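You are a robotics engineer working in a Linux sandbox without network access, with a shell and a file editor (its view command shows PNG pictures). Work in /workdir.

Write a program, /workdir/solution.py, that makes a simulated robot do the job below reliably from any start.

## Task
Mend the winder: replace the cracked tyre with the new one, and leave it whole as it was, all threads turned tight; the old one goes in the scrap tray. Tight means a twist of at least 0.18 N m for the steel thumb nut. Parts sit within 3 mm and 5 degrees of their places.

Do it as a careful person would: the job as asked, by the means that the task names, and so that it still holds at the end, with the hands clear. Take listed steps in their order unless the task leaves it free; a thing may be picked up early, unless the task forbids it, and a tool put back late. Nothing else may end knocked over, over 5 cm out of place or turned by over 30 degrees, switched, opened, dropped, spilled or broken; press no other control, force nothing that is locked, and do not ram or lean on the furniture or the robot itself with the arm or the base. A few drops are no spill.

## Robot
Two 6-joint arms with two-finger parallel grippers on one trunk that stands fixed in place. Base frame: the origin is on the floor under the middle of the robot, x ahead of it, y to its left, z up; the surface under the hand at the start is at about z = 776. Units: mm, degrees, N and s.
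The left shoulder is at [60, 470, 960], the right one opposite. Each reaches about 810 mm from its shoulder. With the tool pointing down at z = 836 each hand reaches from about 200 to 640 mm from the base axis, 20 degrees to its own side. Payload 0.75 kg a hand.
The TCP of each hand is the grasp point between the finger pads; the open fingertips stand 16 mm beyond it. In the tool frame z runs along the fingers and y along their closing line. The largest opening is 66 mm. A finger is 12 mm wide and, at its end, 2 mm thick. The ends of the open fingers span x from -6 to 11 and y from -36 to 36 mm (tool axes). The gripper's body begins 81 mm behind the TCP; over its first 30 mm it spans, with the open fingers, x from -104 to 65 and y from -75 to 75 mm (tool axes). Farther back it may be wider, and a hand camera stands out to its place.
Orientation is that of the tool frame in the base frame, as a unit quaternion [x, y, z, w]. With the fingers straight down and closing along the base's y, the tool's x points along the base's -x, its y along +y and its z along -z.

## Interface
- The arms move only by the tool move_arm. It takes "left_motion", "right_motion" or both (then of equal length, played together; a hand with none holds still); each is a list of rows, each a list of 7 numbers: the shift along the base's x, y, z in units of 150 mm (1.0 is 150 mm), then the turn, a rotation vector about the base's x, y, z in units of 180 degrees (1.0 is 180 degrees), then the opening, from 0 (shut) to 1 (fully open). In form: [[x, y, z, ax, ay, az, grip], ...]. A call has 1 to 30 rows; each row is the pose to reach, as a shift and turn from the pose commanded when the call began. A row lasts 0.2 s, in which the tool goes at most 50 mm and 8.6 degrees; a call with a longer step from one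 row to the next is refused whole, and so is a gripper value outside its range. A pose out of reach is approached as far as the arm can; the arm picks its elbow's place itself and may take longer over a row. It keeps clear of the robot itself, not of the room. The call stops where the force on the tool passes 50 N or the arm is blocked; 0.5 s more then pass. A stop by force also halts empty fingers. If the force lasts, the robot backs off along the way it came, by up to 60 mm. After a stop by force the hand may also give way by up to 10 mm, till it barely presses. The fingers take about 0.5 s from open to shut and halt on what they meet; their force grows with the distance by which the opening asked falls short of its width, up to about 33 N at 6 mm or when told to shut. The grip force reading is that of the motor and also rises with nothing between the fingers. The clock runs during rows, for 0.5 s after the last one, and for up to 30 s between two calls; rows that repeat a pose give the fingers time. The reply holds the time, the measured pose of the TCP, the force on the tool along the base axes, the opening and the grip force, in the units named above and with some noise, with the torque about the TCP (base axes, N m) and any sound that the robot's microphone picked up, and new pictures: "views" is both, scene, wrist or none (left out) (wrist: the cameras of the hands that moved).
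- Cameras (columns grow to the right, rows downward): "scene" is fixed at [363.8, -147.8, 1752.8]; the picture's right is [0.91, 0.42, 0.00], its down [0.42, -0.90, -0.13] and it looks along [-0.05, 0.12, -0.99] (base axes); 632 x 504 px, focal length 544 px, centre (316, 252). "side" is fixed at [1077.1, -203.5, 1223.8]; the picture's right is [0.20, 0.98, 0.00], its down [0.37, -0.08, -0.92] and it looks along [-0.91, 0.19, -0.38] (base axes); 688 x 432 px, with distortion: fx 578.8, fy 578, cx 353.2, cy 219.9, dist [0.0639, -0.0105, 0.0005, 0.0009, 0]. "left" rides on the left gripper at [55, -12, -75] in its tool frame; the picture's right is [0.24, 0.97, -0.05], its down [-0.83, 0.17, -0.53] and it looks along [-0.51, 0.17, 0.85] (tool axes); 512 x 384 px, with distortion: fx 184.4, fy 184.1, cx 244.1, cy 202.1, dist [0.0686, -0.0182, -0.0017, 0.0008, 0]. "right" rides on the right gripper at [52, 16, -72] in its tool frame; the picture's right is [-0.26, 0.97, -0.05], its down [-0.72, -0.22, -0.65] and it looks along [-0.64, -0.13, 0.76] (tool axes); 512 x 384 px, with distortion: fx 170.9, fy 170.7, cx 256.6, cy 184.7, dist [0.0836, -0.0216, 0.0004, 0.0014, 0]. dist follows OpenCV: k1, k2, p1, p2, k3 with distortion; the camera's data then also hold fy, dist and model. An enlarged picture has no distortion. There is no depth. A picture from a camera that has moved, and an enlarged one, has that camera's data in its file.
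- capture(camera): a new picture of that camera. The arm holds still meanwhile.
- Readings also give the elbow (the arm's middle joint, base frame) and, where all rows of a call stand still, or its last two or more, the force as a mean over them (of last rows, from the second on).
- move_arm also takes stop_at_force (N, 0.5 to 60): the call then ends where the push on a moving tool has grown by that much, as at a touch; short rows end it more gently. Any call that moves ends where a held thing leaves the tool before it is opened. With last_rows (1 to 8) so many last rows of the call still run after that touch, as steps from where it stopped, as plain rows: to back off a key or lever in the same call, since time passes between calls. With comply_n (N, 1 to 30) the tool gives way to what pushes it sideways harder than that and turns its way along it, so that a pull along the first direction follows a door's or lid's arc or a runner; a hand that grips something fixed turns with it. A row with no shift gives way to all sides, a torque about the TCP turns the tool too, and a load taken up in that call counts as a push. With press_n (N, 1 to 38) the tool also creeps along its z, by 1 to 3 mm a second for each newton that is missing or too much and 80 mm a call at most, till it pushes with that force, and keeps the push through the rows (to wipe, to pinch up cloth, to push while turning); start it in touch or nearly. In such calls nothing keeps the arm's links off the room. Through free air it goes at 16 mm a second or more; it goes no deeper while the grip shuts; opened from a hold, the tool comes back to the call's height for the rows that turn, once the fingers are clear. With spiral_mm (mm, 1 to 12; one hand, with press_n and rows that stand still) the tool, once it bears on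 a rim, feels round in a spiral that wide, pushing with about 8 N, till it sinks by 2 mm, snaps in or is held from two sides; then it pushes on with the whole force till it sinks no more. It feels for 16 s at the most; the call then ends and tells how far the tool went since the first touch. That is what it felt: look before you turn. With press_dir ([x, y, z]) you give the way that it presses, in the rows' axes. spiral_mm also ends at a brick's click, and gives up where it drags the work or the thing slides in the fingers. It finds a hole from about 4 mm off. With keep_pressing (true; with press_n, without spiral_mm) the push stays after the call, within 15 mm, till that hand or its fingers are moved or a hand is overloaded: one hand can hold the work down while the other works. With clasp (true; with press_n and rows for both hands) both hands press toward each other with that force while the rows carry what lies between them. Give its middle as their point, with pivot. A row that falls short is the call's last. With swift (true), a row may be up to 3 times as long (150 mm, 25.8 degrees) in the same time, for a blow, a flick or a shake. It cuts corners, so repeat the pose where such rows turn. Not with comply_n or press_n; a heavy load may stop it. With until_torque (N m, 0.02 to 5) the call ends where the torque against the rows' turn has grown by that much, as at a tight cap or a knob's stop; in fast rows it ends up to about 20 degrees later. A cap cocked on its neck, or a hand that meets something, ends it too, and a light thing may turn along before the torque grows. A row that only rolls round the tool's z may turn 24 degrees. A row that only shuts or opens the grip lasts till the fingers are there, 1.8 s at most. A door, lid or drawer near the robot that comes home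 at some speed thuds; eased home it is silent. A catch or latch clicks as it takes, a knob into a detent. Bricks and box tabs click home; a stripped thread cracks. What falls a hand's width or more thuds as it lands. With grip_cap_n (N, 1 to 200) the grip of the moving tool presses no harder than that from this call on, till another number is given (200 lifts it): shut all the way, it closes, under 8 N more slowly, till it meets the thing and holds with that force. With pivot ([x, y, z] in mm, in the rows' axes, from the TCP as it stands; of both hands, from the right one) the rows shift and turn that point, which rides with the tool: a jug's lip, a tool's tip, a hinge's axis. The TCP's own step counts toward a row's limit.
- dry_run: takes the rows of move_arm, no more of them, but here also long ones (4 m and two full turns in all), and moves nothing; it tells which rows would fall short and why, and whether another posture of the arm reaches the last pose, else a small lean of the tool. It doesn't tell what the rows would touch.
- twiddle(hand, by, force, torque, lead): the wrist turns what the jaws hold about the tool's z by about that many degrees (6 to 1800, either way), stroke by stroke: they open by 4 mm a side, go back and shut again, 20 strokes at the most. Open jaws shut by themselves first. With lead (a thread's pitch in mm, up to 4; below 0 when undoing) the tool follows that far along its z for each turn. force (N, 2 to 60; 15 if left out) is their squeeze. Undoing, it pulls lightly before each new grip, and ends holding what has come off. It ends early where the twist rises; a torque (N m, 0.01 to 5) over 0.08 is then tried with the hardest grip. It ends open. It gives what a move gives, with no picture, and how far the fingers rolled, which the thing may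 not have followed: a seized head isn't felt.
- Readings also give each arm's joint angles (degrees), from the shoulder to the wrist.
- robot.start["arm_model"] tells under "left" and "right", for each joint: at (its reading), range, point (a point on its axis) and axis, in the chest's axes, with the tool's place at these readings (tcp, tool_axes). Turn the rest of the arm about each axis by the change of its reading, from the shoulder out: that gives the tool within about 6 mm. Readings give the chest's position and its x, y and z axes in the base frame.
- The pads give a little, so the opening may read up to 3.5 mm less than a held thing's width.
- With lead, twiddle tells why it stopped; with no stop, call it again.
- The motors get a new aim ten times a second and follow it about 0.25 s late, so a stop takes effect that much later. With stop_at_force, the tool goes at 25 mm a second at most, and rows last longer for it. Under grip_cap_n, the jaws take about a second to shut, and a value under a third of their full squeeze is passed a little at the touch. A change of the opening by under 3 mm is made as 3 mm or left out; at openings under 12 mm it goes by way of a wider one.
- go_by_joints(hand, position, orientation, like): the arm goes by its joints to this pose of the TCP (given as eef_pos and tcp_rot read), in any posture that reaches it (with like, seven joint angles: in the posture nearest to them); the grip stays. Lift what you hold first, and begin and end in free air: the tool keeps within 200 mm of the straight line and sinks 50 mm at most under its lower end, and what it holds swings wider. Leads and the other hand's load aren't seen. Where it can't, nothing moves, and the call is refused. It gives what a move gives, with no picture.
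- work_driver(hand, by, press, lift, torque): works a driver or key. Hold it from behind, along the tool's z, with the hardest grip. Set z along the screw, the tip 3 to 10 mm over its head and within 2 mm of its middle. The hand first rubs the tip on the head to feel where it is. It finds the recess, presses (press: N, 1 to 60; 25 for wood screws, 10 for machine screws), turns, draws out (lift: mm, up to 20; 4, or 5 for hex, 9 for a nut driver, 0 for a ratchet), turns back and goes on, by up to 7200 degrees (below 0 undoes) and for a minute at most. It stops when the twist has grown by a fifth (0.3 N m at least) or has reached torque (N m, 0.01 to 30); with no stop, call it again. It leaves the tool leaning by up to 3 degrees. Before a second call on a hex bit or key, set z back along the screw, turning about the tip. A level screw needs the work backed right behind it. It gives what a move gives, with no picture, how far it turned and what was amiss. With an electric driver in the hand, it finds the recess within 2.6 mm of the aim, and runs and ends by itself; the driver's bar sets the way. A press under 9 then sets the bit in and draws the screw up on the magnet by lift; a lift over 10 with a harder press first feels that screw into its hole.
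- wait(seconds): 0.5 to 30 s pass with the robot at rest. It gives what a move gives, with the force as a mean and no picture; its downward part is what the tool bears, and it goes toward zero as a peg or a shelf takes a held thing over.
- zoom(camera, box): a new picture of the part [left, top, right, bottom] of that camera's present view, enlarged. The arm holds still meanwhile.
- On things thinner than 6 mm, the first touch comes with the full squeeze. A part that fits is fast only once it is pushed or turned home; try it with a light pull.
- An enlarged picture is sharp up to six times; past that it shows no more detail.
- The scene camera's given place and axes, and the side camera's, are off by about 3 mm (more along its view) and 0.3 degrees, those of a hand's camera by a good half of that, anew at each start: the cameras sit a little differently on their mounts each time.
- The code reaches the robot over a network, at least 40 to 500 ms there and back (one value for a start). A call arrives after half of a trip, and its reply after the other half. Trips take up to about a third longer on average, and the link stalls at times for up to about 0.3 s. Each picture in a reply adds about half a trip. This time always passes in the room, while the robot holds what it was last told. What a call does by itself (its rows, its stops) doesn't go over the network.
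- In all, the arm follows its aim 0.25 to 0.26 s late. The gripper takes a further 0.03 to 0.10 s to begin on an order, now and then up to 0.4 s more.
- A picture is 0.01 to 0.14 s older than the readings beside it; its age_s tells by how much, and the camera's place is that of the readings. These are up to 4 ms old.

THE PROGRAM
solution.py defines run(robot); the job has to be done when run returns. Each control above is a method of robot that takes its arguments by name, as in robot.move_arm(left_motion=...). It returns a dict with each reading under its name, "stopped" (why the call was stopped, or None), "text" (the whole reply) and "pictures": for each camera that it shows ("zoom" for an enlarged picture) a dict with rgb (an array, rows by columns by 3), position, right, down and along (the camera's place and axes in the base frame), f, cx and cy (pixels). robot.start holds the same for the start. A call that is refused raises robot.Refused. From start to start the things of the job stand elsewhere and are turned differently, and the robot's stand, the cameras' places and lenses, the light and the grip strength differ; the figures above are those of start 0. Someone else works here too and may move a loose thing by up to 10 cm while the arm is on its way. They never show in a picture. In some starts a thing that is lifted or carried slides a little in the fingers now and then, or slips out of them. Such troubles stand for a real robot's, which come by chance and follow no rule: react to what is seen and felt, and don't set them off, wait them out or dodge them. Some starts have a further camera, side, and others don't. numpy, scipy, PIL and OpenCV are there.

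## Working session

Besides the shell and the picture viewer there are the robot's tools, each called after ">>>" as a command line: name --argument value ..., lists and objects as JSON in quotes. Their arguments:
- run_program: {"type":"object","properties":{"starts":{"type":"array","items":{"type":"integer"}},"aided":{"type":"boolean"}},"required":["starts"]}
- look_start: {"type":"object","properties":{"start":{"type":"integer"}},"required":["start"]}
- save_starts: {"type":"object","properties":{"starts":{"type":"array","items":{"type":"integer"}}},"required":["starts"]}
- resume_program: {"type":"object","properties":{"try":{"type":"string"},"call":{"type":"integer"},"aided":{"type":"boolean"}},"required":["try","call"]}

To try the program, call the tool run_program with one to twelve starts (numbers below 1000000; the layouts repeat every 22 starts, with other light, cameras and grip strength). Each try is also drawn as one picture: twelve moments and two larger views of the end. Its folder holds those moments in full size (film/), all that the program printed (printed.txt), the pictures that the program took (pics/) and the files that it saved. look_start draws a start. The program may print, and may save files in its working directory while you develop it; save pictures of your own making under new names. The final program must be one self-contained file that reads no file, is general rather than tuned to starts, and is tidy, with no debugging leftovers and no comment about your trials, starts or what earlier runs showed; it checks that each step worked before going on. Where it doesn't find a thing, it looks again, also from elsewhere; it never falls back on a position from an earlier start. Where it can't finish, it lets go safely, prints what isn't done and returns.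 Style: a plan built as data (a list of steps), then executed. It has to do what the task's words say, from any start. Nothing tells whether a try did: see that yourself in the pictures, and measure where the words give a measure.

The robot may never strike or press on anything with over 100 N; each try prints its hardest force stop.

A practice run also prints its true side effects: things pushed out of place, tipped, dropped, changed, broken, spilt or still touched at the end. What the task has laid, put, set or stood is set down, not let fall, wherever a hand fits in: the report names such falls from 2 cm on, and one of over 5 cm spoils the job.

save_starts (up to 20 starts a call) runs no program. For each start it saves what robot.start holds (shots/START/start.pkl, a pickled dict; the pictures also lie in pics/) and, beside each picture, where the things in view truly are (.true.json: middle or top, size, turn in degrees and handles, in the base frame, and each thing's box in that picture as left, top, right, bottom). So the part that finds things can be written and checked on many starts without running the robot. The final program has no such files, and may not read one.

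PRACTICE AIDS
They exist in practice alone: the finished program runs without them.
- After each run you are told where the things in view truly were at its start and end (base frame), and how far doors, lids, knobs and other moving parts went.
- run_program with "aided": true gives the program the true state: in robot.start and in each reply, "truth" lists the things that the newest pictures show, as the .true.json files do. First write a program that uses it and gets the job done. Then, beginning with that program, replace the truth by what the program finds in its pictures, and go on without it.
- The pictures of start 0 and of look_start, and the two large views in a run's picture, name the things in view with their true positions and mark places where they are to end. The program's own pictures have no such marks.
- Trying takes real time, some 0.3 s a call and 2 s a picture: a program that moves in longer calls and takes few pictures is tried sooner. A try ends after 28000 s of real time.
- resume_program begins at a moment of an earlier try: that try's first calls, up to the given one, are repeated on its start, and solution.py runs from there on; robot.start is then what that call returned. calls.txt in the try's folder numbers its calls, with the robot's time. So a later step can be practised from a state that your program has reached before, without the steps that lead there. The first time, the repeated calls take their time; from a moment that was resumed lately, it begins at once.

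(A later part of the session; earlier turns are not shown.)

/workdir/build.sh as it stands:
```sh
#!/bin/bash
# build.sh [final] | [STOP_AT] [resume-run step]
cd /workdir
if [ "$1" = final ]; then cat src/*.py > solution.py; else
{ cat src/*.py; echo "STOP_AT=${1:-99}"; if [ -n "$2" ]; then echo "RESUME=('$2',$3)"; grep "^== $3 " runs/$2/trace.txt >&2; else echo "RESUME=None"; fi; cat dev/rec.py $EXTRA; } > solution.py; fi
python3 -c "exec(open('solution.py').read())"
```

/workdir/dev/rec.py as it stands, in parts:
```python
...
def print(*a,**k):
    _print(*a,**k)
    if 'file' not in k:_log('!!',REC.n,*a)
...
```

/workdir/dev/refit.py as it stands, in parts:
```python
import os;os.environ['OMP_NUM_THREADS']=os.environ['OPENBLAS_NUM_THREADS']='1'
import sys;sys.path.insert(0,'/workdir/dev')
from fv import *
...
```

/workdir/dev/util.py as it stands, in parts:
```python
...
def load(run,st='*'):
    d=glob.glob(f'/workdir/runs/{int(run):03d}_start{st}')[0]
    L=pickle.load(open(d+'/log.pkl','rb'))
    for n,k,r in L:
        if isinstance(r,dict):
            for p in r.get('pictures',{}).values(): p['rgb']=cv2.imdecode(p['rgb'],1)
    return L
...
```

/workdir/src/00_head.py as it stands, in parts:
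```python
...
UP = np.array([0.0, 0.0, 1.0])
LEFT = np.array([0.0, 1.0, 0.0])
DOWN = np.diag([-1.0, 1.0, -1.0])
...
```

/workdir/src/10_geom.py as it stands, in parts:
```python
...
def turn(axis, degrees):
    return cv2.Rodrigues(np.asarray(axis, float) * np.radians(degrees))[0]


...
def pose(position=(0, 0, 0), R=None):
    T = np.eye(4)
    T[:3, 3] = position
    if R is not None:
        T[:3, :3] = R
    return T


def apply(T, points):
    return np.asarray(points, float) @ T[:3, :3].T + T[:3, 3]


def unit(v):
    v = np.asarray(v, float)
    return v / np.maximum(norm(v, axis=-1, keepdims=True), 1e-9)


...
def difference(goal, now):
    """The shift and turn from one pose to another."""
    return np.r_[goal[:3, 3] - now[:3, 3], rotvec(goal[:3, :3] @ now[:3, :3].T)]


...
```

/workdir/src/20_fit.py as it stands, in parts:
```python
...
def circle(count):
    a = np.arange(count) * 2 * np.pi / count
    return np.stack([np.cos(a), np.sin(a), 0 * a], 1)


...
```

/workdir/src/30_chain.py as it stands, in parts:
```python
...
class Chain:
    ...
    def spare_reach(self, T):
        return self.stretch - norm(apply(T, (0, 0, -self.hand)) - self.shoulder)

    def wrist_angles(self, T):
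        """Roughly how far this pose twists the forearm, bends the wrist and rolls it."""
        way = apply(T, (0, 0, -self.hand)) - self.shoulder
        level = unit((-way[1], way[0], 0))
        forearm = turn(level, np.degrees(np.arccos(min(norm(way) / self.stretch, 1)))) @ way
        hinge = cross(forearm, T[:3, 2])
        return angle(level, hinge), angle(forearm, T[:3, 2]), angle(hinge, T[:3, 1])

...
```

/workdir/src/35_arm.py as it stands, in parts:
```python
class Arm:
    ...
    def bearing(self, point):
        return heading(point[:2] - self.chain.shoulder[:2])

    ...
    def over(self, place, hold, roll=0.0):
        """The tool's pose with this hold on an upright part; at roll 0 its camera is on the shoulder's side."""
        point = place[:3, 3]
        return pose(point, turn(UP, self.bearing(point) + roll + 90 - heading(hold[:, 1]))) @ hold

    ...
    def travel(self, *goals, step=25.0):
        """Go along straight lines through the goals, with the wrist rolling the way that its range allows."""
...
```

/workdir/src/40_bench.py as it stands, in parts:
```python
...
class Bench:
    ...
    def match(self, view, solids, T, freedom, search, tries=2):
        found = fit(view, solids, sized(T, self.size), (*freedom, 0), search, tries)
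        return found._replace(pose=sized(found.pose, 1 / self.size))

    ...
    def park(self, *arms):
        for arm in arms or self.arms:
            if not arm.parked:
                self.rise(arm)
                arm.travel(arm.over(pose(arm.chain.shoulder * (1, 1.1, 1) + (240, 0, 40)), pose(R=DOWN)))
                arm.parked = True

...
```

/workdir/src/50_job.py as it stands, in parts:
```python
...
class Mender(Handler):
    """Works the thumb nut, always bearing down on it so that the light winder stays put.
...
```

```bash
cd /workdir && python3 - <<'E'
import pickle,glob,re,collections
L=pickle.load(open('runs/023_start19/log.pkl','rb'))
for i in(183,184,186,197):print(i,L[i][0],[l for l in L[i][2]['text'].split('\n') if not l.startswith('right')],list(L[i][2].keys()))
print(L[0][2]['arm_model']['left']['range'],L[0][2]['arm_model']['left']['point'])
C=collections.Counter()
for f in glob.glob('runs/02[123]*/log.pkl')+glob.glob('runs/018*/log.pkl'):
    for n,k,r in pickle.load(open(f,'rb')):
        for l in r['text'].split('\n'):
            if not re.match('left_|right_|clock|chest|truth',l):C[re.sub(r'[-0-9.]+','N',l)[:150]]+=1
for k,v in C.most_common(25):print(v,k)
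E
grep -c REFUSED runs/0{18,21,22,23}*/trace.txt | grep -v ":0"
```

```text
183 move_arm ['clock: 275.1', 'left_eef_pos: [265.7, -77.7, 871.0]', 'left_tcp_rot: [0.168, 0.91, -0.071, 0.373]', 'left_ft_force: [-1.5, 16.9, 1.8]', 'left_torque: [-0.17, 0.0, -0.24]', 'left_grip_width: 38.9', 'left_finger_force: 0.0', 'left_joint angles: [81.4, 39.6, 0.0, 78.2, -52.5, 50.1, 91.4]', 'left_elbow: [95.0, 235.9, 1153.0]', "left joints allow a turn about the tool's z of: [260.0, -80.0]", 'chest position: [-0.1, -0.1, 960.0]', 'chest axes: [[1.0, 0.0, 0.0], [0.0, 1.0, 0.0], [0.0, 0.0, 1.0]]'] ['stopped', 'text', 'clock', 'left_eef_pos', 'left_tcp_rot', 'left_ft_force', 'left_torque', 'left_grip_width', 'left_finger_force', 'left_joint angles', 'left_elbow', 'right_eef_pos', 'right_tcp_rot', 'right_ft_force', 'right_torque', 'right_grip_width', 'right_finger_force', 'right_joint angles', 'right_elbow', "left joints allow a turn about the tool's z of", 'chest position', 'chest axes', 'truth', 'pictures']
184 move_arm ['clock: 277.3', 'left_eef_pos: [266.5, -79.0, 822.8]', 'left_tcp_rot: [0.164, 0.911, -0.07, 0.373]', 'left_ft_force: [0.0, -3.3, 5.2]', 'left_torque: [0.19, -0.02, 0.26]', 'left_grip_width: 38.9', 'left_finger_force: 0.0', 'left_joint angles: [81.4, 45.0, 0.0, 78.4, -56.4, 47.1, 97.8]', 'left_elbow: [98.2, 218.9, 1130.1]', "left hand out of reach, approached as far as the arm can: row 7 (row 7: the arm would meet the robot's body; short by 4.0 mm and 0.0 degrees)", "left joints allow a turn about the tool's z of: [0.0, -50.0]", 'chest position: [-0.1, -0.1, 960.0]', 'chest axes: [[1.0, 0.0, 0.0], [0.0, 1.0, 0.0], [0.0, 0.0, 1.0]]'] ['stopped', 'text', 'clock', 'left_eef_pos', 'left_tcp_rot', 'left_ft_force', 'left_torque', 'left_grip_width', 'left_finger_force', 'left_joint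 angles', 'left_elbow', 'left hand out of reach, approached as far as the arm can', 'right_eef_pos', 'right_tcp_rot', 'right_ft_force', 'right_torque', 'right_grip_width', 'right_finger_force', 'right_joint angles', 'right_elbow', "left joints allow a turn about the tool's z of", 'chest position', 'chest axes', 'truth', 'pictures']
186 move_arm ['clock: 284.9', 'left_eef_pos: [266.6, -79.0, 822.7]', 'left_tcp_rot: [0.164, 0.911, -0.07, 0.373]', 'left_ft_force: [0.6, -2.6, 3.9]', 'left_torque: [0.21, -0.05, 0.26]', 'left_grip_width: 38.9', 'left_finger_force: 0.0', 'left_joint angles: [81.4, 45.0, 0.0, 78.4, -56.5, 47.1, 97.8]', 'left_elbow: [98.2, 218.9, 1130.1]', "left hand out of reach, approached as far as the arm can: row 1 (row 1: the arm would meet the robot's body; short by 9.0 mm and 0.0 degrees)", "left joints allow a turn about the tool's z of: [0.0, -50.0]", 'chest position: [-0.1, -0.1, 960.0]', 'chest axes: [[1.0, 0.0, 0.0], [0.0, 1.0, 0.0], [0.0, 0.0, 1.0]]'] ['stopped', 'text', 'clock', 'left_eef_pos', 'left_tcp_rot', 'left_ft_force', 'left_torque', 'left_grip_width', 'left_finger_force', 'left_joint angles', 'left_elbow', 'left hand out of reach, approached as far as the arm can', 'right_eef_pos', 'right_tcp_rot', 'right_ft_force', 'right_torque', 'right_grip_width', 'right_finger_force', 'right_joint angles', 'right_elbow', "left joints allow a turn about the tool's z of", 'chest position', 'chest axes', 'truth', 'pictures']
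197 move_arm ['clock: 304.5', 'left_eef_pos: [263.8, -84.3, 837.6]', 'left_tcp_rot: [0.154, 0.911, -0.07, 0.376]', 'left_ft_force: [-1.7, 3.0, 3.8]', 'left_torque: [0.19, 0.0, 0.3]', 'left_grip_width: 38.9', 'left_finger_force: 0.0', 'left_joint angles: [82.0, 44.5, 0.0, 76.3, -54.9, 49.5, 96.5]', 'left_elbow: [95.0, 220.1, 1131.9]', "left joints allow a turn about the tool's z of: [160.0, -70.0]", 'chest position: [-0.1, -0.1, 960.0]', 'chest axes: [[1.0, 0.0, 0.0], [0.0, 1.0, 0.0], [0.0, 0.0, 1.0]]'] ['stopped', 'text', 'clock', 'left_eef_pos', 'left_tcp_rot', 'left_ft_force', 'left_torque', 'left_grip_width', 'left_finger_force', 'left_joint angles', 'left_elbow', 'right_eef_pos', 'right_tcp_rot', 'right_ft_force', 'right_torque', 'right_grip_width', 'right_finger_force', 'right_joint angles', 'right_elbow', "left joints allow a turn about the tool's z of", 'chest position', 'chest axes', 'truth', 'pictures']
[[-175.0, 175.0], [-104.0, 70.0], [0.0, 0.0], [2.0, 178.0], [-175.0, 175.0], [-105.0, 126.0], [-175.0, 175.0]] [[60.0, 470.0, -48.1], [60.0, 470.0, 0.0], [60.0, 470.0, 0.0], [132.8, 341.0, 267.6], [230.4, 168.2, 292.3], [279.2, 81.8, 304.7], [278.6, 82.9, 199.9]]
6872 right joints allow a turn about the tool's z of: [N, N]
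5860 left joints allow a turn about the tool's z of: [N, N]
3150 N times; it has an f, cx and cy of its own
2853 taken
330 stops so far: N, the hardest at N N
28 right hand out of reach, approached as far as the arm can: row N (row N: joint N at its end (N is at the shoulder); short by N mm and N degrees)
18 stopped in row N (right hand): the torque grew by the amount asked; the commanded pose is now the measured one
14 left hand out of reach, approached as far as the arm can: row N (row N: the arm would meet the robot's body; short by N mm and N degrees)
13 stopped in row N (left hand): the torque grew by the amount asked; the commanded pose is now the measured one
10 right hand out of reach, approached as far as the arm can: row N (row N: the arm would meet the robot's body; short by N mm and N degrees)
9 stopped in row N (left hand): the force on the tool passed its limit at N N (the readings are from after the stop); the commanded pose is now the meas
8 heard: thud
6 stopped in row N (right hand): the held thing left the tool; the commanded pose is now the measured one
2 stopped (right hand): the force on the tool passed its limit at N N (the readings are from after the stop); the commanded pose is now the measured one
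2 left hand out of reach, approached as far as the arm can: row N (row N: joint N at its end (N is at the shoulder); short by N mm and N degrees)
1 stopped in row N (right hand): the force on the tool passed its limit at N N (the readings are from after the stop); the commanded pose is now the mea
1 stopped in row N (left hand): the held thing left the tool; the commanded pose is now the measured one
1 left hand out of reach, approached as far as the arm can: row N (row N: the arm is stretched; short by N mm and N degrees)
runs/018_start4/trace.txt:60
runs/018_start9/trace.txt:12
runs/023_start19/trace.txt:20
```

```bash
cd /workdir && python3 - <<'E'
import pickle,glob,re,collections
for f in sorted(glob.glob('runs/02[0123]*/log.pkl')+glob.glob('runs/01[6789]*/log.pkl')):
    last=-9
    for i,(n,k,r) in enumerate(pickle.load(open(f,'rb'))):
        for key in r:
            if 'out of reach' in key:
                s=key.split()[0]
                if i>last+8:print(f[5:-8],i,s,r[key][:110],r[s+'_eef_pos'],r[s+'_joint angles'],r[s+'_elbow'])
                last=i
E
grep -h -B3 -A1 REFUSED runs/018_start9/trace.txt | cut -c1-180 | uniq | head -20;grep -h -B3 -A1 REFUSED runs/018_start4/trace.txt | cut -c1-180 | uniq | head -10
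```

```text
017_start0 369 right row 5 (row 5: joint 6 at its end (1 is at the shoulder); short by 2.0 mm and 9.0 degrees) [401.1, -63.1, 858.8] [48.7, 41.6, 0.0, 65.1, 3.7, 73.3, 175.1] [220.9, -287.1, 1145.1]
017_start0 385 right row 1 (row 1: joint 6 at its end (1 is at the shoulder); short by 2.0 mm and 8.0 degrees) [401.4, -63.6, 858.8] [48.5, 41.7, 0.0, 65.1, 4.2, 73.5, 175.3] [222.1, -287.0, 1145.0]
018_start0 432 right row 4 (row 4: joint 6 at its end (1 is at the shoulder); short by 1.0 mm and 5.0 degrees) [402.6, -70.0, 857.4] [48.0, 39.9, 0.0, 68.6, 4.0, 70.4, 175.2] [219.3, -293.0, 1151.9]
018_start0 443 right row 1 (row 1: joint 6 at its end (1 is at the shoulder); short by 2.0 mm and 8.0 degrees) [401.4, -72.6, 857.4] [47.8, 39.9, 0.0, 68.6, 4.3, 71.2, 175.2] [220.1, -294.0, 1152.1]
018_start10 363 left row 2 (row 2: joint 6 at its end (1 is at the shoulder); short by 3.0 mm and 13.0 degrees) [345.8, 14.8, 856.2] [59.4, 42.2, 0.0, 64.7, -4.3, 71.8, -174.8] [185.1, 259.2, 1142.1]
018_start10 377 left row 1 (row 1: joint 6 at its end (1 is at the shoulder); short by 3.0 mm and 7.0 degrees) [345.9, 14.7, 856.2] [59.5, 42.1, 0.0, 64.8, -4.6, 71.7, -175.2] [185.1, 258.0, 1142.1]
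018_start2 388 right row 4 (row 4: joint 6 at its end (1 is at the shoulder); short by 1.0 mm and 12.0 degrees) [452.7, -42.5, 866.5] [44.6, 50.7, 0.0, 46.9, 8.4, 78.8, 175.0] [251.9, -280.9, 1103.9]
018_start2 399 right row 1 (row 1: joint 6 at its end (1 is at the shoulder); short by 2.0 mm and 7.0 degrees) [452.9, -42.9, 866.7] [44.5, 51.2, 0.0, 46.0, 8.6, 79.7, 175.3] [253.0, -279.8, 1102.2]
018_start4 355 right row 1 (row 1: joint 6 at its end (1 is at the shoulder); short by 4.0 mm and 1.0 degrees) [407.3, -148.3, 866.3] [42.9, 29.5, 0.0, 85.2, -0.2, 64.9, 175.2] [206.0, -333.9, 1192.0]
018_start4 376 right row 1 (row 1: joint 6 at its end (1 is at the shoulder); short by 2.0 mm and 13.0 degrees) [405.1, -146.0, 859.2] [43.3, 29.9, 0.0, 86.1, -0.3, 63.3, 175.2] [206.0, -331.9, 1190.0]
018_start4 387 right row 1 (row 1: joint 6 at its end (1 is at the shoulder); short by 1.0 mm and 7.0 degrees) [403.4, -147.1, 868.2] [43.3, 29.0, 0.0, 85.7, -0.2, 64.9, 175.4] [203.8, -334.0, 1193.1]
018_start4 398 right row 1 (row 1: joint 6 at its end (1 is at the shoulder); short by 7.0 mm and 1.0 degrees) [406.1, -149.4, 869.9] [42.7, 29.5, 0.0, 84.5, 0.4, 66.4, 175.5] [207.1, -334.9, 1192.1]
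018_start4 419 right row 1 (row 1: joint 6 at its end (1 is at the shoulder); short by 2.0 mm and 12.0 degrees) [404.1, -146.9, 859.4] [43.3, 29.7, 0.0, 86.4, -0.3, 63.2, 175.4] [206.1, -333.0, 1190.9]
018_start4 440 right row 1 (row 1: joint 6 at its end (1 is at the shoulder); short by 4.0 mm and 1.0 degrees) [408.5, -146.5, 867.7] [42.8, 29.7, 0.0, 84.7, 0.1, 65.0, 175.4] [207.1, -334.1, 1190.7]
018_start4 458 right row 1 (row 1: joint 6 at its end (1 is at the shoulder); short by 3.0 mm and 1.0 degrees) [406.0, -148.8, 865.2] [42.8, 29.7, 0.0, 85.3, 0.2, 65.1, 175.2] [207.1, -334.1, 1190.7]
018_start4 476 right row 1 (row 1: joint 6 at its end (1 is at the shoulder); short by 2.0 mm and 7.0 degrees) [404.8, -150.0, 868.5] [42.6, 29.6, 0.0, 84.7, 0.7, 66.5, 175.2] [206.9, -335.2, 1192.1]
018_start4 494 right row 1 (row 1: joint 6 at its end (1 is at the shoulder); short by 5.0 mm and 1.0 degrees) [405.0, -151.0, 865.0] [42.6, 29.7, 0.0, 85.2, 0.3, 65.7, 175.6] [206.9, -333.9, 1191.0]
018_start4 504 right row 1 (row 1: joint 6 at its end (1 is at the shoulder); short by 1.0 mm and 12.0 degrees) [403.3, -150.3, 859.7] [42.7, 30.3, 0.0, 85.3, 0.7, 65.7, 175.4] [209.1, -332.2, 1189.1]
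018_start4 519 right row 1 (row 1: joint 6 at its end (1 is at the shoulder); short by 2.0 mm and 8.0 degrees) [401.9, -151.1, 859.7] [42.7, 30.4, 0.0, 85.1, 0.7, 66.3, 175.4] [208.9, -331.9, 1188.9]
018_start5 466 right row 27 (row 27: joint 6 at its end (1 is at the shoulder); short by 1.0 mm and 9.0 degrees) [411.2, -30.4, 857.9] [51.6, 51.0, 0.0, 47.6, -0.7, 82.7, 175.1] [228.0, -258.1, 1102.0]
018_start6 395 right row 24 (row 24: joint 6 at its end (1 is at the shoulder); short by 1.0 mm and 8.0 degrees) [342.9, -108.3, 854.0] [53.1, 28.3, 0.0, 90.1, -2.9, 61.6, 174.9] [177.0, -314.0, 1196.0]
018_start8 378 right row 6 (row 6: joint 6 at its end (1 is at the shoulder); short by 1.0 mm and 9.0 degrees) [410.4, -71.1, 854.4] [49.6, 40.7, 0.0, 67.6, -2.5, 70.2, 174.8] [216.1, -286.9, 1148.0]
018_start8 391 right row 1 (row 1: joint 6 at its end (1 is at the shoulder); short by 1.0 mm and 8.0 degrees) [409.9, -72.5, 854.4] [49.4, 40.8, 0.0, 67.5, -2.2, 70.7, 175.3] [217.1, -287.0, 1148.0]
018_start9 412 right row 1 (row 1: joint 6 at its end (1 is at the shoulder); short by 3.0 mm and 1.0 degrees) [425.4, -44.5, 876.7] [49.3, 48.3, 0.0, 49.1, 0.2, 82.7, -175.4] [231.9, -270.0, 1115.0]
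023_start19 184 left row 7 (row 7: the arm would meet the robot's body; short by 4.0 mm and 0.0 degrees) [266.5, -79.0, 822.8] [81.4, 45.0, 0.0, 78.4, -56.4, 47.1, 97.8] [98.2, 218.9, 1130.1]
023_start3 331 right row 7 (row 7: the arm would meet the robot's body; short by 4.0 mm and 0.0 degrees) [266.7, -10.1, 813.6] [75.7, 56.3, 0.0, 52.7, -25.7, 93.4, -50.2] [130.0, -195.8, 1077.1]
023_start4 218 left row 4 (row 4: the arm would meet the robot's body; short by 7.0 mm and 0.0 degrees) [303.5, -9.6, 817.7] [75.3, 59.4, 0.0, 47.5, -34.9, 90.7, -61.1] [133.0, 190.9, 1061.0]
023_start4 249 left row 2 (row 2: the arm is stretched; short by 34.0 mm and 1.0 degrees) [310.2, -33.6, 937.6] [75.4, 61.4, 0.0, 19.8, -37.3, 108.0, -74.8] [133.9, 187.1, 1051.0]
 404 sight err [ 0.   0.  -2.7 -0.6 -1.1 -0. ] W [427.2 -44.  788.7] -86.6
 405    fit#96 inspect_load 0.83 n53 moved [ 0.1  0.  -0.1] [-0.2  0.1 -0. ]
 405 inspect_load in hand [ 0.8  0.1 18.3] [0.9 0. ] [-0.3 -0.5 73.3] tilt [-0.1  0.3]
REFUSED go_by_joints it found no way there; nothing moved
 408 settle 3 calls miss [0.8 0.6 0.9 0.3 0.2 0.7] r [-1.6 -1.3 86.1] tilt [0.9 0.3] j6 -175 F[ -7.9 -10.   -3.6] tw 0.01 w 23.8 sp 33
 409    fit#97 sight 0.90 n223 moved [-0.  -0.1  0. ] [ 0.  -0.  -0.1]
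 409 sight err [ 0.   0.  -2.7 -0.5 -1.  -0. ] W [427.1 -44.  788.7] -86.7
REFUSED go_by_joints it found no way there; nothing moved
 419 settle 10 calls miss [ 1.5 -0.6  0.5  0.3  0.2  0.5] r [-2.3 -0.1 86. ] tilt [0.9 0.3] j6 -175 F[ 1.7  0.6 -0.4] tw -0.01 w 23.8 sp 32
 350 sight err [ 0.   0.  -0.   0.6 -1.2  0. ] W [ 405.5 -146.2  778.2] -98.2
 351    fit#80 inspect_load 0.80 n49 moved [ 0.1  0.  -0.1] [-0.1  0.   0. ]
 351 inspect_load in hand [ 0.4 -0.4 17.6] [ 0.8 -0.1] [-0.7 -1.2 74.1] tilt [ 0.8 -0.4]
REFUSED go_by_joints it found no way there; nothing moved
 356 settle 5 calls miss [-1.1  0.6  0.3 -0.7  0.3 -1.2] r [ 1.  -1.3 87.8] tilt [0.8 1.4] j6 175 F[8.3 6.7 0.5] tw -0.06 w 23.8 sp 122
 357    fit#81 sight 0.90 n113 moved [-0.2 -0.   0.3] [-0.  -0.1 -0.1]
 357 sight err [ 0.   0.  -0.3  0.7 -1.1  0. ] W [ 405.3 -145.9  778.2] -98.3
REFUSED go_by_joints it found no way there; nothing moved
 367 settle 10 calls miss [-0.7  0.9 -0.6 -0.4  0.1 -1.2] r [ 0.6 -1.6 88.2] tilt [0.6 1.1] j6 175 F[-2.8 -3.7 -2.8] tw -0.02 w 23.8 sp 121
--
```

```bash
cd /workdir && cat > dev/x_body.py <<'E'
def run(robot):
    rng=np.random.default_rng(0);out=[]
    m=Mender(robot);m.park();a=m.arms[0];a.travel(a.over(pose((380,200,880)),pose(R=DOWN)))
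    while len(out)<700:
        p=np.array([rng.uniform(200,360),rng.uniform(-200,420),790])
        R=turn(UP,a.bearing(p)+rng.uniform(-160,160))@turn(LEFT,-rng.uniform(-38,46))@DOWN;T=pose(p,R)
        tw,b,r=a.chain.wrist_angles(T)
        if a.chain.spare_reach(T)<10 or tw>70 or not 18<b<118 or r>163:continue
        rep=robot.dry_run(left_motion=[[*map(float,difference(X,a.aim)/a.ROW_UNITS),1] for X in(T,)])
        out.append((T,rep['text']))
    _pk.dump((out,a.chain.shoulder,a.chain.hand,a.chain.stretch),open('body.pkl','wb'))
E
EXTRA=dev/x_body.py ./build.sh
```

```text
(no output)
```

>>> run_program --starts '[19]' --aided true

```text
start 19: the program crashed; ended at 0 s after 0 calls; force stops 0; side effects: none; picture: runs/024_start19/film.png
truly, at the start (base frame, mm): table bobbin winder middle [408.0, -20.0, 805.0], turned -68.0 degrees; new tyre middle [397.0, -257.0, 785.0], turned -8.0 degrees; brass clamp disc middle [412.0, -31.0, 827.0], turned -68.0 degrees; steel thumb nut middle [412.0, -31.0, 838.0], turned -68.0 degrees; cracked tyre middle [412.0, -31.0, 817.0], turned -68.0 degrees; scrap top [396.0, 204.0, 775.0], turned 101.0 degrees; spare tyre board middle [411.0, -205.0, 775.0], turned 87.0 degrees; scrap tray middle [396.0, 204.0, 782.0], turned 101.0 degrees
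truly, at the end (base frame, mm): table bobbin winder middle [408.0, -20.0, 805.0], turned -68.0 degrees; new tyre middle [397.0, -257.0, 785.0], turned -8.0 degrees; brass clamp disc middle [412.0, -31.0, 827.0], turned -68.0 degrees; steel thumb nut middle [412.0, -31.0, 838.0], turned -68.0 degrees; cracked tyre middle [412.0, -31.0, 817.0], turned -68.0 degrees; scrap top [396.0, 204.0, 775.0], turned 101.0 degrees; spare tyre board middle [411.0, -205.0, 775.0], turned 87.0 degrees; scrap tray middle [396.0, 204.0, 782.0], turned 101.0 degrees
Traceback (most recent call last):
  File "solution.py", line 1856, in run
    m=Mender(robot);m.park();a=m.arms[0];a.travel(a.over(pose((380,200,880)),pose(R=DOWN)))
                    ~~~~~~^^
  File "solution.py", line 1011, in park
    arm.travel(arm.over(pose(arm.chain.shoulder * (1, 1.1, 1) + (240, 0, 40)), pose(R=DOWN)))
    ~~~~~~~~~~^^^^^^^^^^^^^^^^^^^^^^^^^^^^^^^^^^^^^^^^^^^^^^^^^^^^^^^^^^^^^^^^^^^^^^^^^^^^^^^
  File "solution.py", line 1773, in g
    n=REC.n
      ^^^
NameError: name 'REC' is not defined. Did you mean: 'RED'?
```

```bash
cd /workdir && cat > /tmp/body.py <<'E'
import sys;sys.path.insert(0,'/workdir/dev')
from util import *
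import re,collections
out,S,hand,st=pickle.load(open('runs/024_start19/body.pkl','rb'))
print(collections.Counter(re.sub(r'[-0-9.]+','N',t)[:130] for T,t in out).most_common(8))
im=np.full((900,1400,3),255,np.uint8)
for T,t in out:
    w=apply(T,(0,0,-hand));way=w-S;e=S+turn(unit((-way[1],way[0],0)),-np.degrees(np.arccos(norm(way)/st)))@unit(way)*st/2
    col=(0,0,255) if 'body' in t else (255,0,0) if 'short by' in t else (0,160,0)
    cv2.circle(im,(int(w[0]*1.4),int(680-w[1])),3,col,-1);cv2.circle(im,(int(800+e[0]*1.4),int(880-e[1]*1.4)),3,col,-1)
for x in range(0,500,100):
    cv2.line(im,(int(x*1.4),0),(int(x*1.4),900),(200,)*3);cv2.line(im,(0,680-x),(690,680-x),(200,)*3);cv2.line(im,(800+int(x*1.4),0),(800+int(x*1.4),900),(200,)*3);cv2.line(im,(720,880-int(x*1.4)),(1400,880-int(x*1.4)),(200,)*3)
cv2.circle(im,(800,880),350,0)
cv2.imwrite('m.png',im)
E
python3 /tmp/body.py
```

```text
Traceback (most recent call last):
  File "/tmp/body.py", line 4, in <module>
    out,S,hand,st=pickle.load(open('runs/024_start19/body.pkl','rb'))
                              ~~~~^^^^^^^^^^^^^^^^^^^^^^^^^^^^^^^^^^
FileNotFoundError: [Errno 2] No such file or directory: 'runs/024_start19/body.pkl'
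```

View /workdir/m.png

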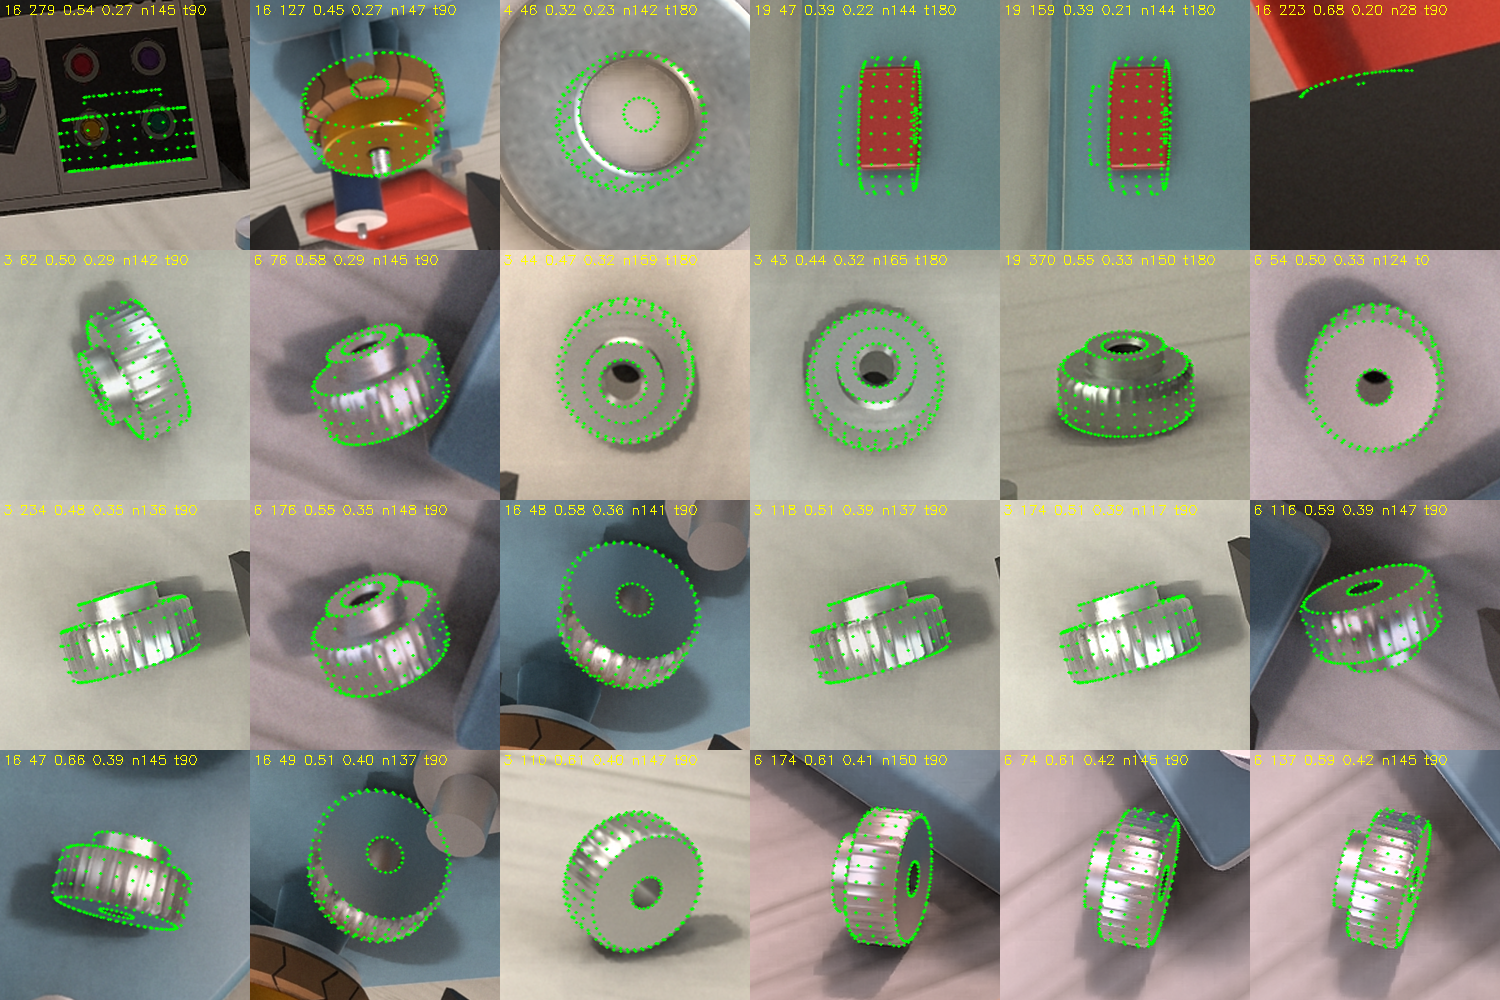

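```bash
cd /workdir && sed -i 's/^def run(robot):/def _run(robot):\n    global M/; s/m=Mender(robot);m.park/M=m=Mender(robot);m.park/' dev/x_body.py && EXTRA=dev/x_body.py ./build.sh
```

```text
(no output)
```

>>> run_program --starts '[19]' --aided true

```text
start 19: the program ran to its end; ended at 206 s after 706 calls; force stops 0; side effects: none; picture: runs/025_start19/film.png
truly, at the start (base frame, mm): table bobbin winder middle [408.0, -20.0, 805.0], turned -68.0 degrees; new tyre middle [397.0, -257.0, 785.0], turned -8.0 degrees; brass clamp disc middle [412.0, -31.0, 827.0], turned -68.0 degrees; steel thumb nut middle [412.0, -31.0, 838.0], turned -68.0 degrees; cracked tyre middle [412.0, -31.0, 817.0], turned -68.0 degrees; scrap top [396.0, 204.0, 775.0], turned 101.0 degrees; spare tyre board middle [411.0, -205.0, 775.0], turned 87.0 degrees; scrap tray middle [396.0, 204.0, 782.0], turned 101.0 degrees
truly, at the end (base frame, mm): table bobbin winder middle [408.0, -20.0, 805.0], turned -68.0 degrees; new tyre middle [397.0, -257.0, 785.0], turned -8.0 degrees; brass clamp disc middle [412.0, -31.0, 827.0], turned -68.0 degrees; steel thumb nut middle [412.0, -31.0, 838.0], turned -68.0 degrees; cracked tyre middle [412.0, -31.0, 817.0], turned -68.0 degrees; scrap top [396.0, 204.0, 775.0], turned 101.0 degrees; scrap tray middle [396.0, 204.0, 782.0], turned 101.0 degrees; dotted tie cloth middle [664.0, 402.0, 784.0], its own corners [[510.0, 511.0, 784.0], [525.0, 289.0, 784.0], [804.0, 303.0, 784.0], [790.0, 525.0, 787.0]], 100% lying open; pressing mat middle [685.0, 405.0, 777.0], turned -86.0 degrees; tailors chalk middle [604.0, -598.0, 775.0], turned -74.0 degrees; spare tyre board middle [411.0, -205.0,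 775.0], turned 87.0 degrees; steel ruler middle [623.0, -412.0, 772.0], turned 130.0 degrees; steel washer middle [696.0, -70.0, 774.0], turned 123.0 degrees
truly, parts that move: iron heat dial turns from 0 (shut) to 270 (open) degrees: 0 at the start, 0 to 0 on the way, 0 at the end
```

```bash
cd /workdir && sed -i 's/024_start19/025_start19/' /tmp/body.py && python3 /tmp/body.py
```

```text
[('every row is in reach', 527), ("left hand would fall short: row N (row N: the arm would meet the robot's body; short by N mm and N degrees; no clear posture reach", 171), ('left hand would fall short: row N (row N: joint N at its end (N is at the shoulder); short by N mm and N degrees; another posture ', 2)]
```

View /workdir/m.png

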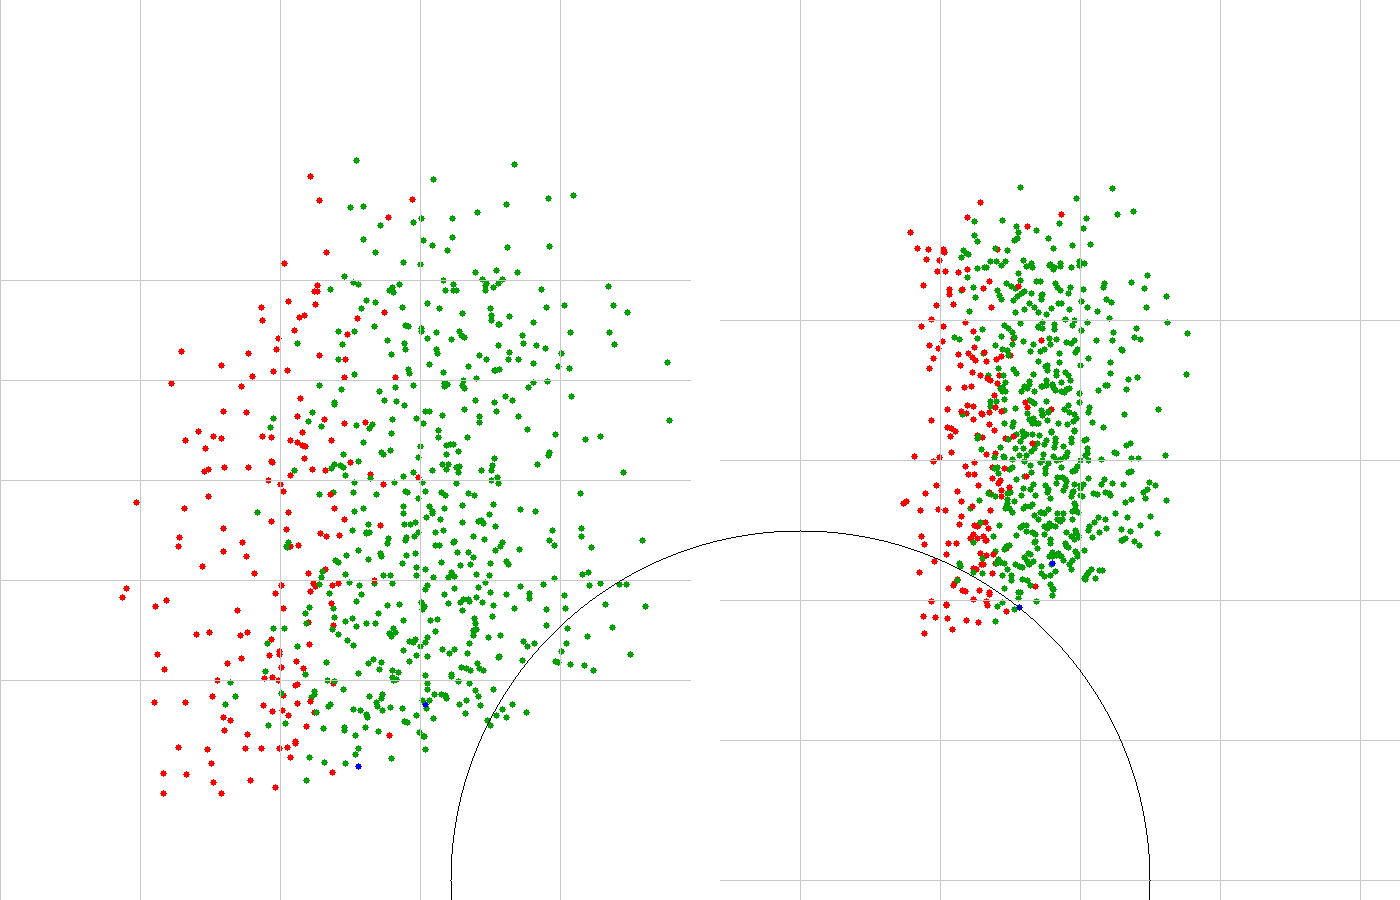

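```bash
cd /workdir && cat > /tmp/body2.py <<'E'
import sys;sys.path.insert(0,'/workdir/dev')
from util import *
from scipy.optimize import minimize
out,S,hand,st=pickle.load(open('runs/025_start19/body.pkl','rb'))
Ts=np.array([T for T,t in out]);y=np.array(['body' in t for T,t in out]);print(hand)
def dist(pts,X,Z):
    P=np.einsum('nij,kj->nki',Ts[:,:3,:3],np.array(pts,float))+Ts[:,None,:3,3]
    a,b=P[...,0]-X,P[...,2]-Z
    return (np.hypot(a.clip(0),b.clip(0))+np.maximum(a,b).clip(max=0)).min(1)
res=[]
for name,pts in dict(axis=[(0,0,z) for z in(0,-50,-100,-150,-hand)],body=list(itertools.product((-104,65),(-75,75),(-81,-111))),body2=list(itertools.product((-104,65),(-75,75),(-81,-200))),
   cross=[(-104,0,-90),(65,0,-90),(0,75,-90),(0,-75,-90)],one=[(0,0,-90)],two=[(-30,0,-90)],three=[(0,0,-50)],tcp=[(0,0,0)]).items():
    best=min((np.sum((dist(pts,X,Z)<r)!=y),X,Z,r) for X in range(60,260,10) for Z in list(range(800,1000,15))+[2000] for r in range(0,120,5))
    d=dist(pts,0,2000)
    print(name,best,'wall: red max',np.sort(d[y])[::-1][[0,1,2,5,10,20]],'green min',np.sort(d[~y])[[0,1,2,5,10,20]])
E
python3 /tmp/body2.py
```

```text
199.81513956655033
axis (np.int64(44), 120, 860, 110) wall: red max [236.55 231.57 231.25 227.99 226.8  220.53] green min [160.9  164.59 167.92 191.34 201.17 210.89]
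body (np.int64(44), 60, 890, 80) wall: red max [159.43 155.47 154.64 152.91 149.33 140.05] green min [ 88.21  94.52  96.48 112.04 124.58 137.35]
body2 (np.int64(46), 80, 860, 65) wall: red max [159.43 154.29 153.09 149.84 142.06 136.11] green min [ 78.2   80.81  85.1   90.36 106.05 123.13]
cross (np.int64(49), 70, 815, 110) wall: red max [197.23 196.21 192.63 187.61 182.07 174.14] green min [ 99.63  99.85 109.06 137.42 150.73 163.74]
one (np.int64(34), 150, 815, 110) wall: red max [270.03 268.11 265.52 257.69 246.49 235.05] green min [202.58 202.96 211.31 224.68 227.28 239.3 ]
two (np.int64(47), 200, 860, 45) wall: red max [269.22 260.11 259.59 253.74 250.48 239.54] green min [172.95 173.15 181.82 203.33 218.19 231.29]
three (np.int64(32), 190, 815, 50) wall: red max [289.6  286.34 284.81 276.79 255.82 234.97] green min [205.91 207.2  218.36 223.92 229.33 237.77]
tcp (np.int64(70), 120, 800, 110) wall: red max [314.06 309.14 308.92 301.91 274.82 249.23] green min [201.94 202.47 206.48 211.8  215.15 227.17]
```

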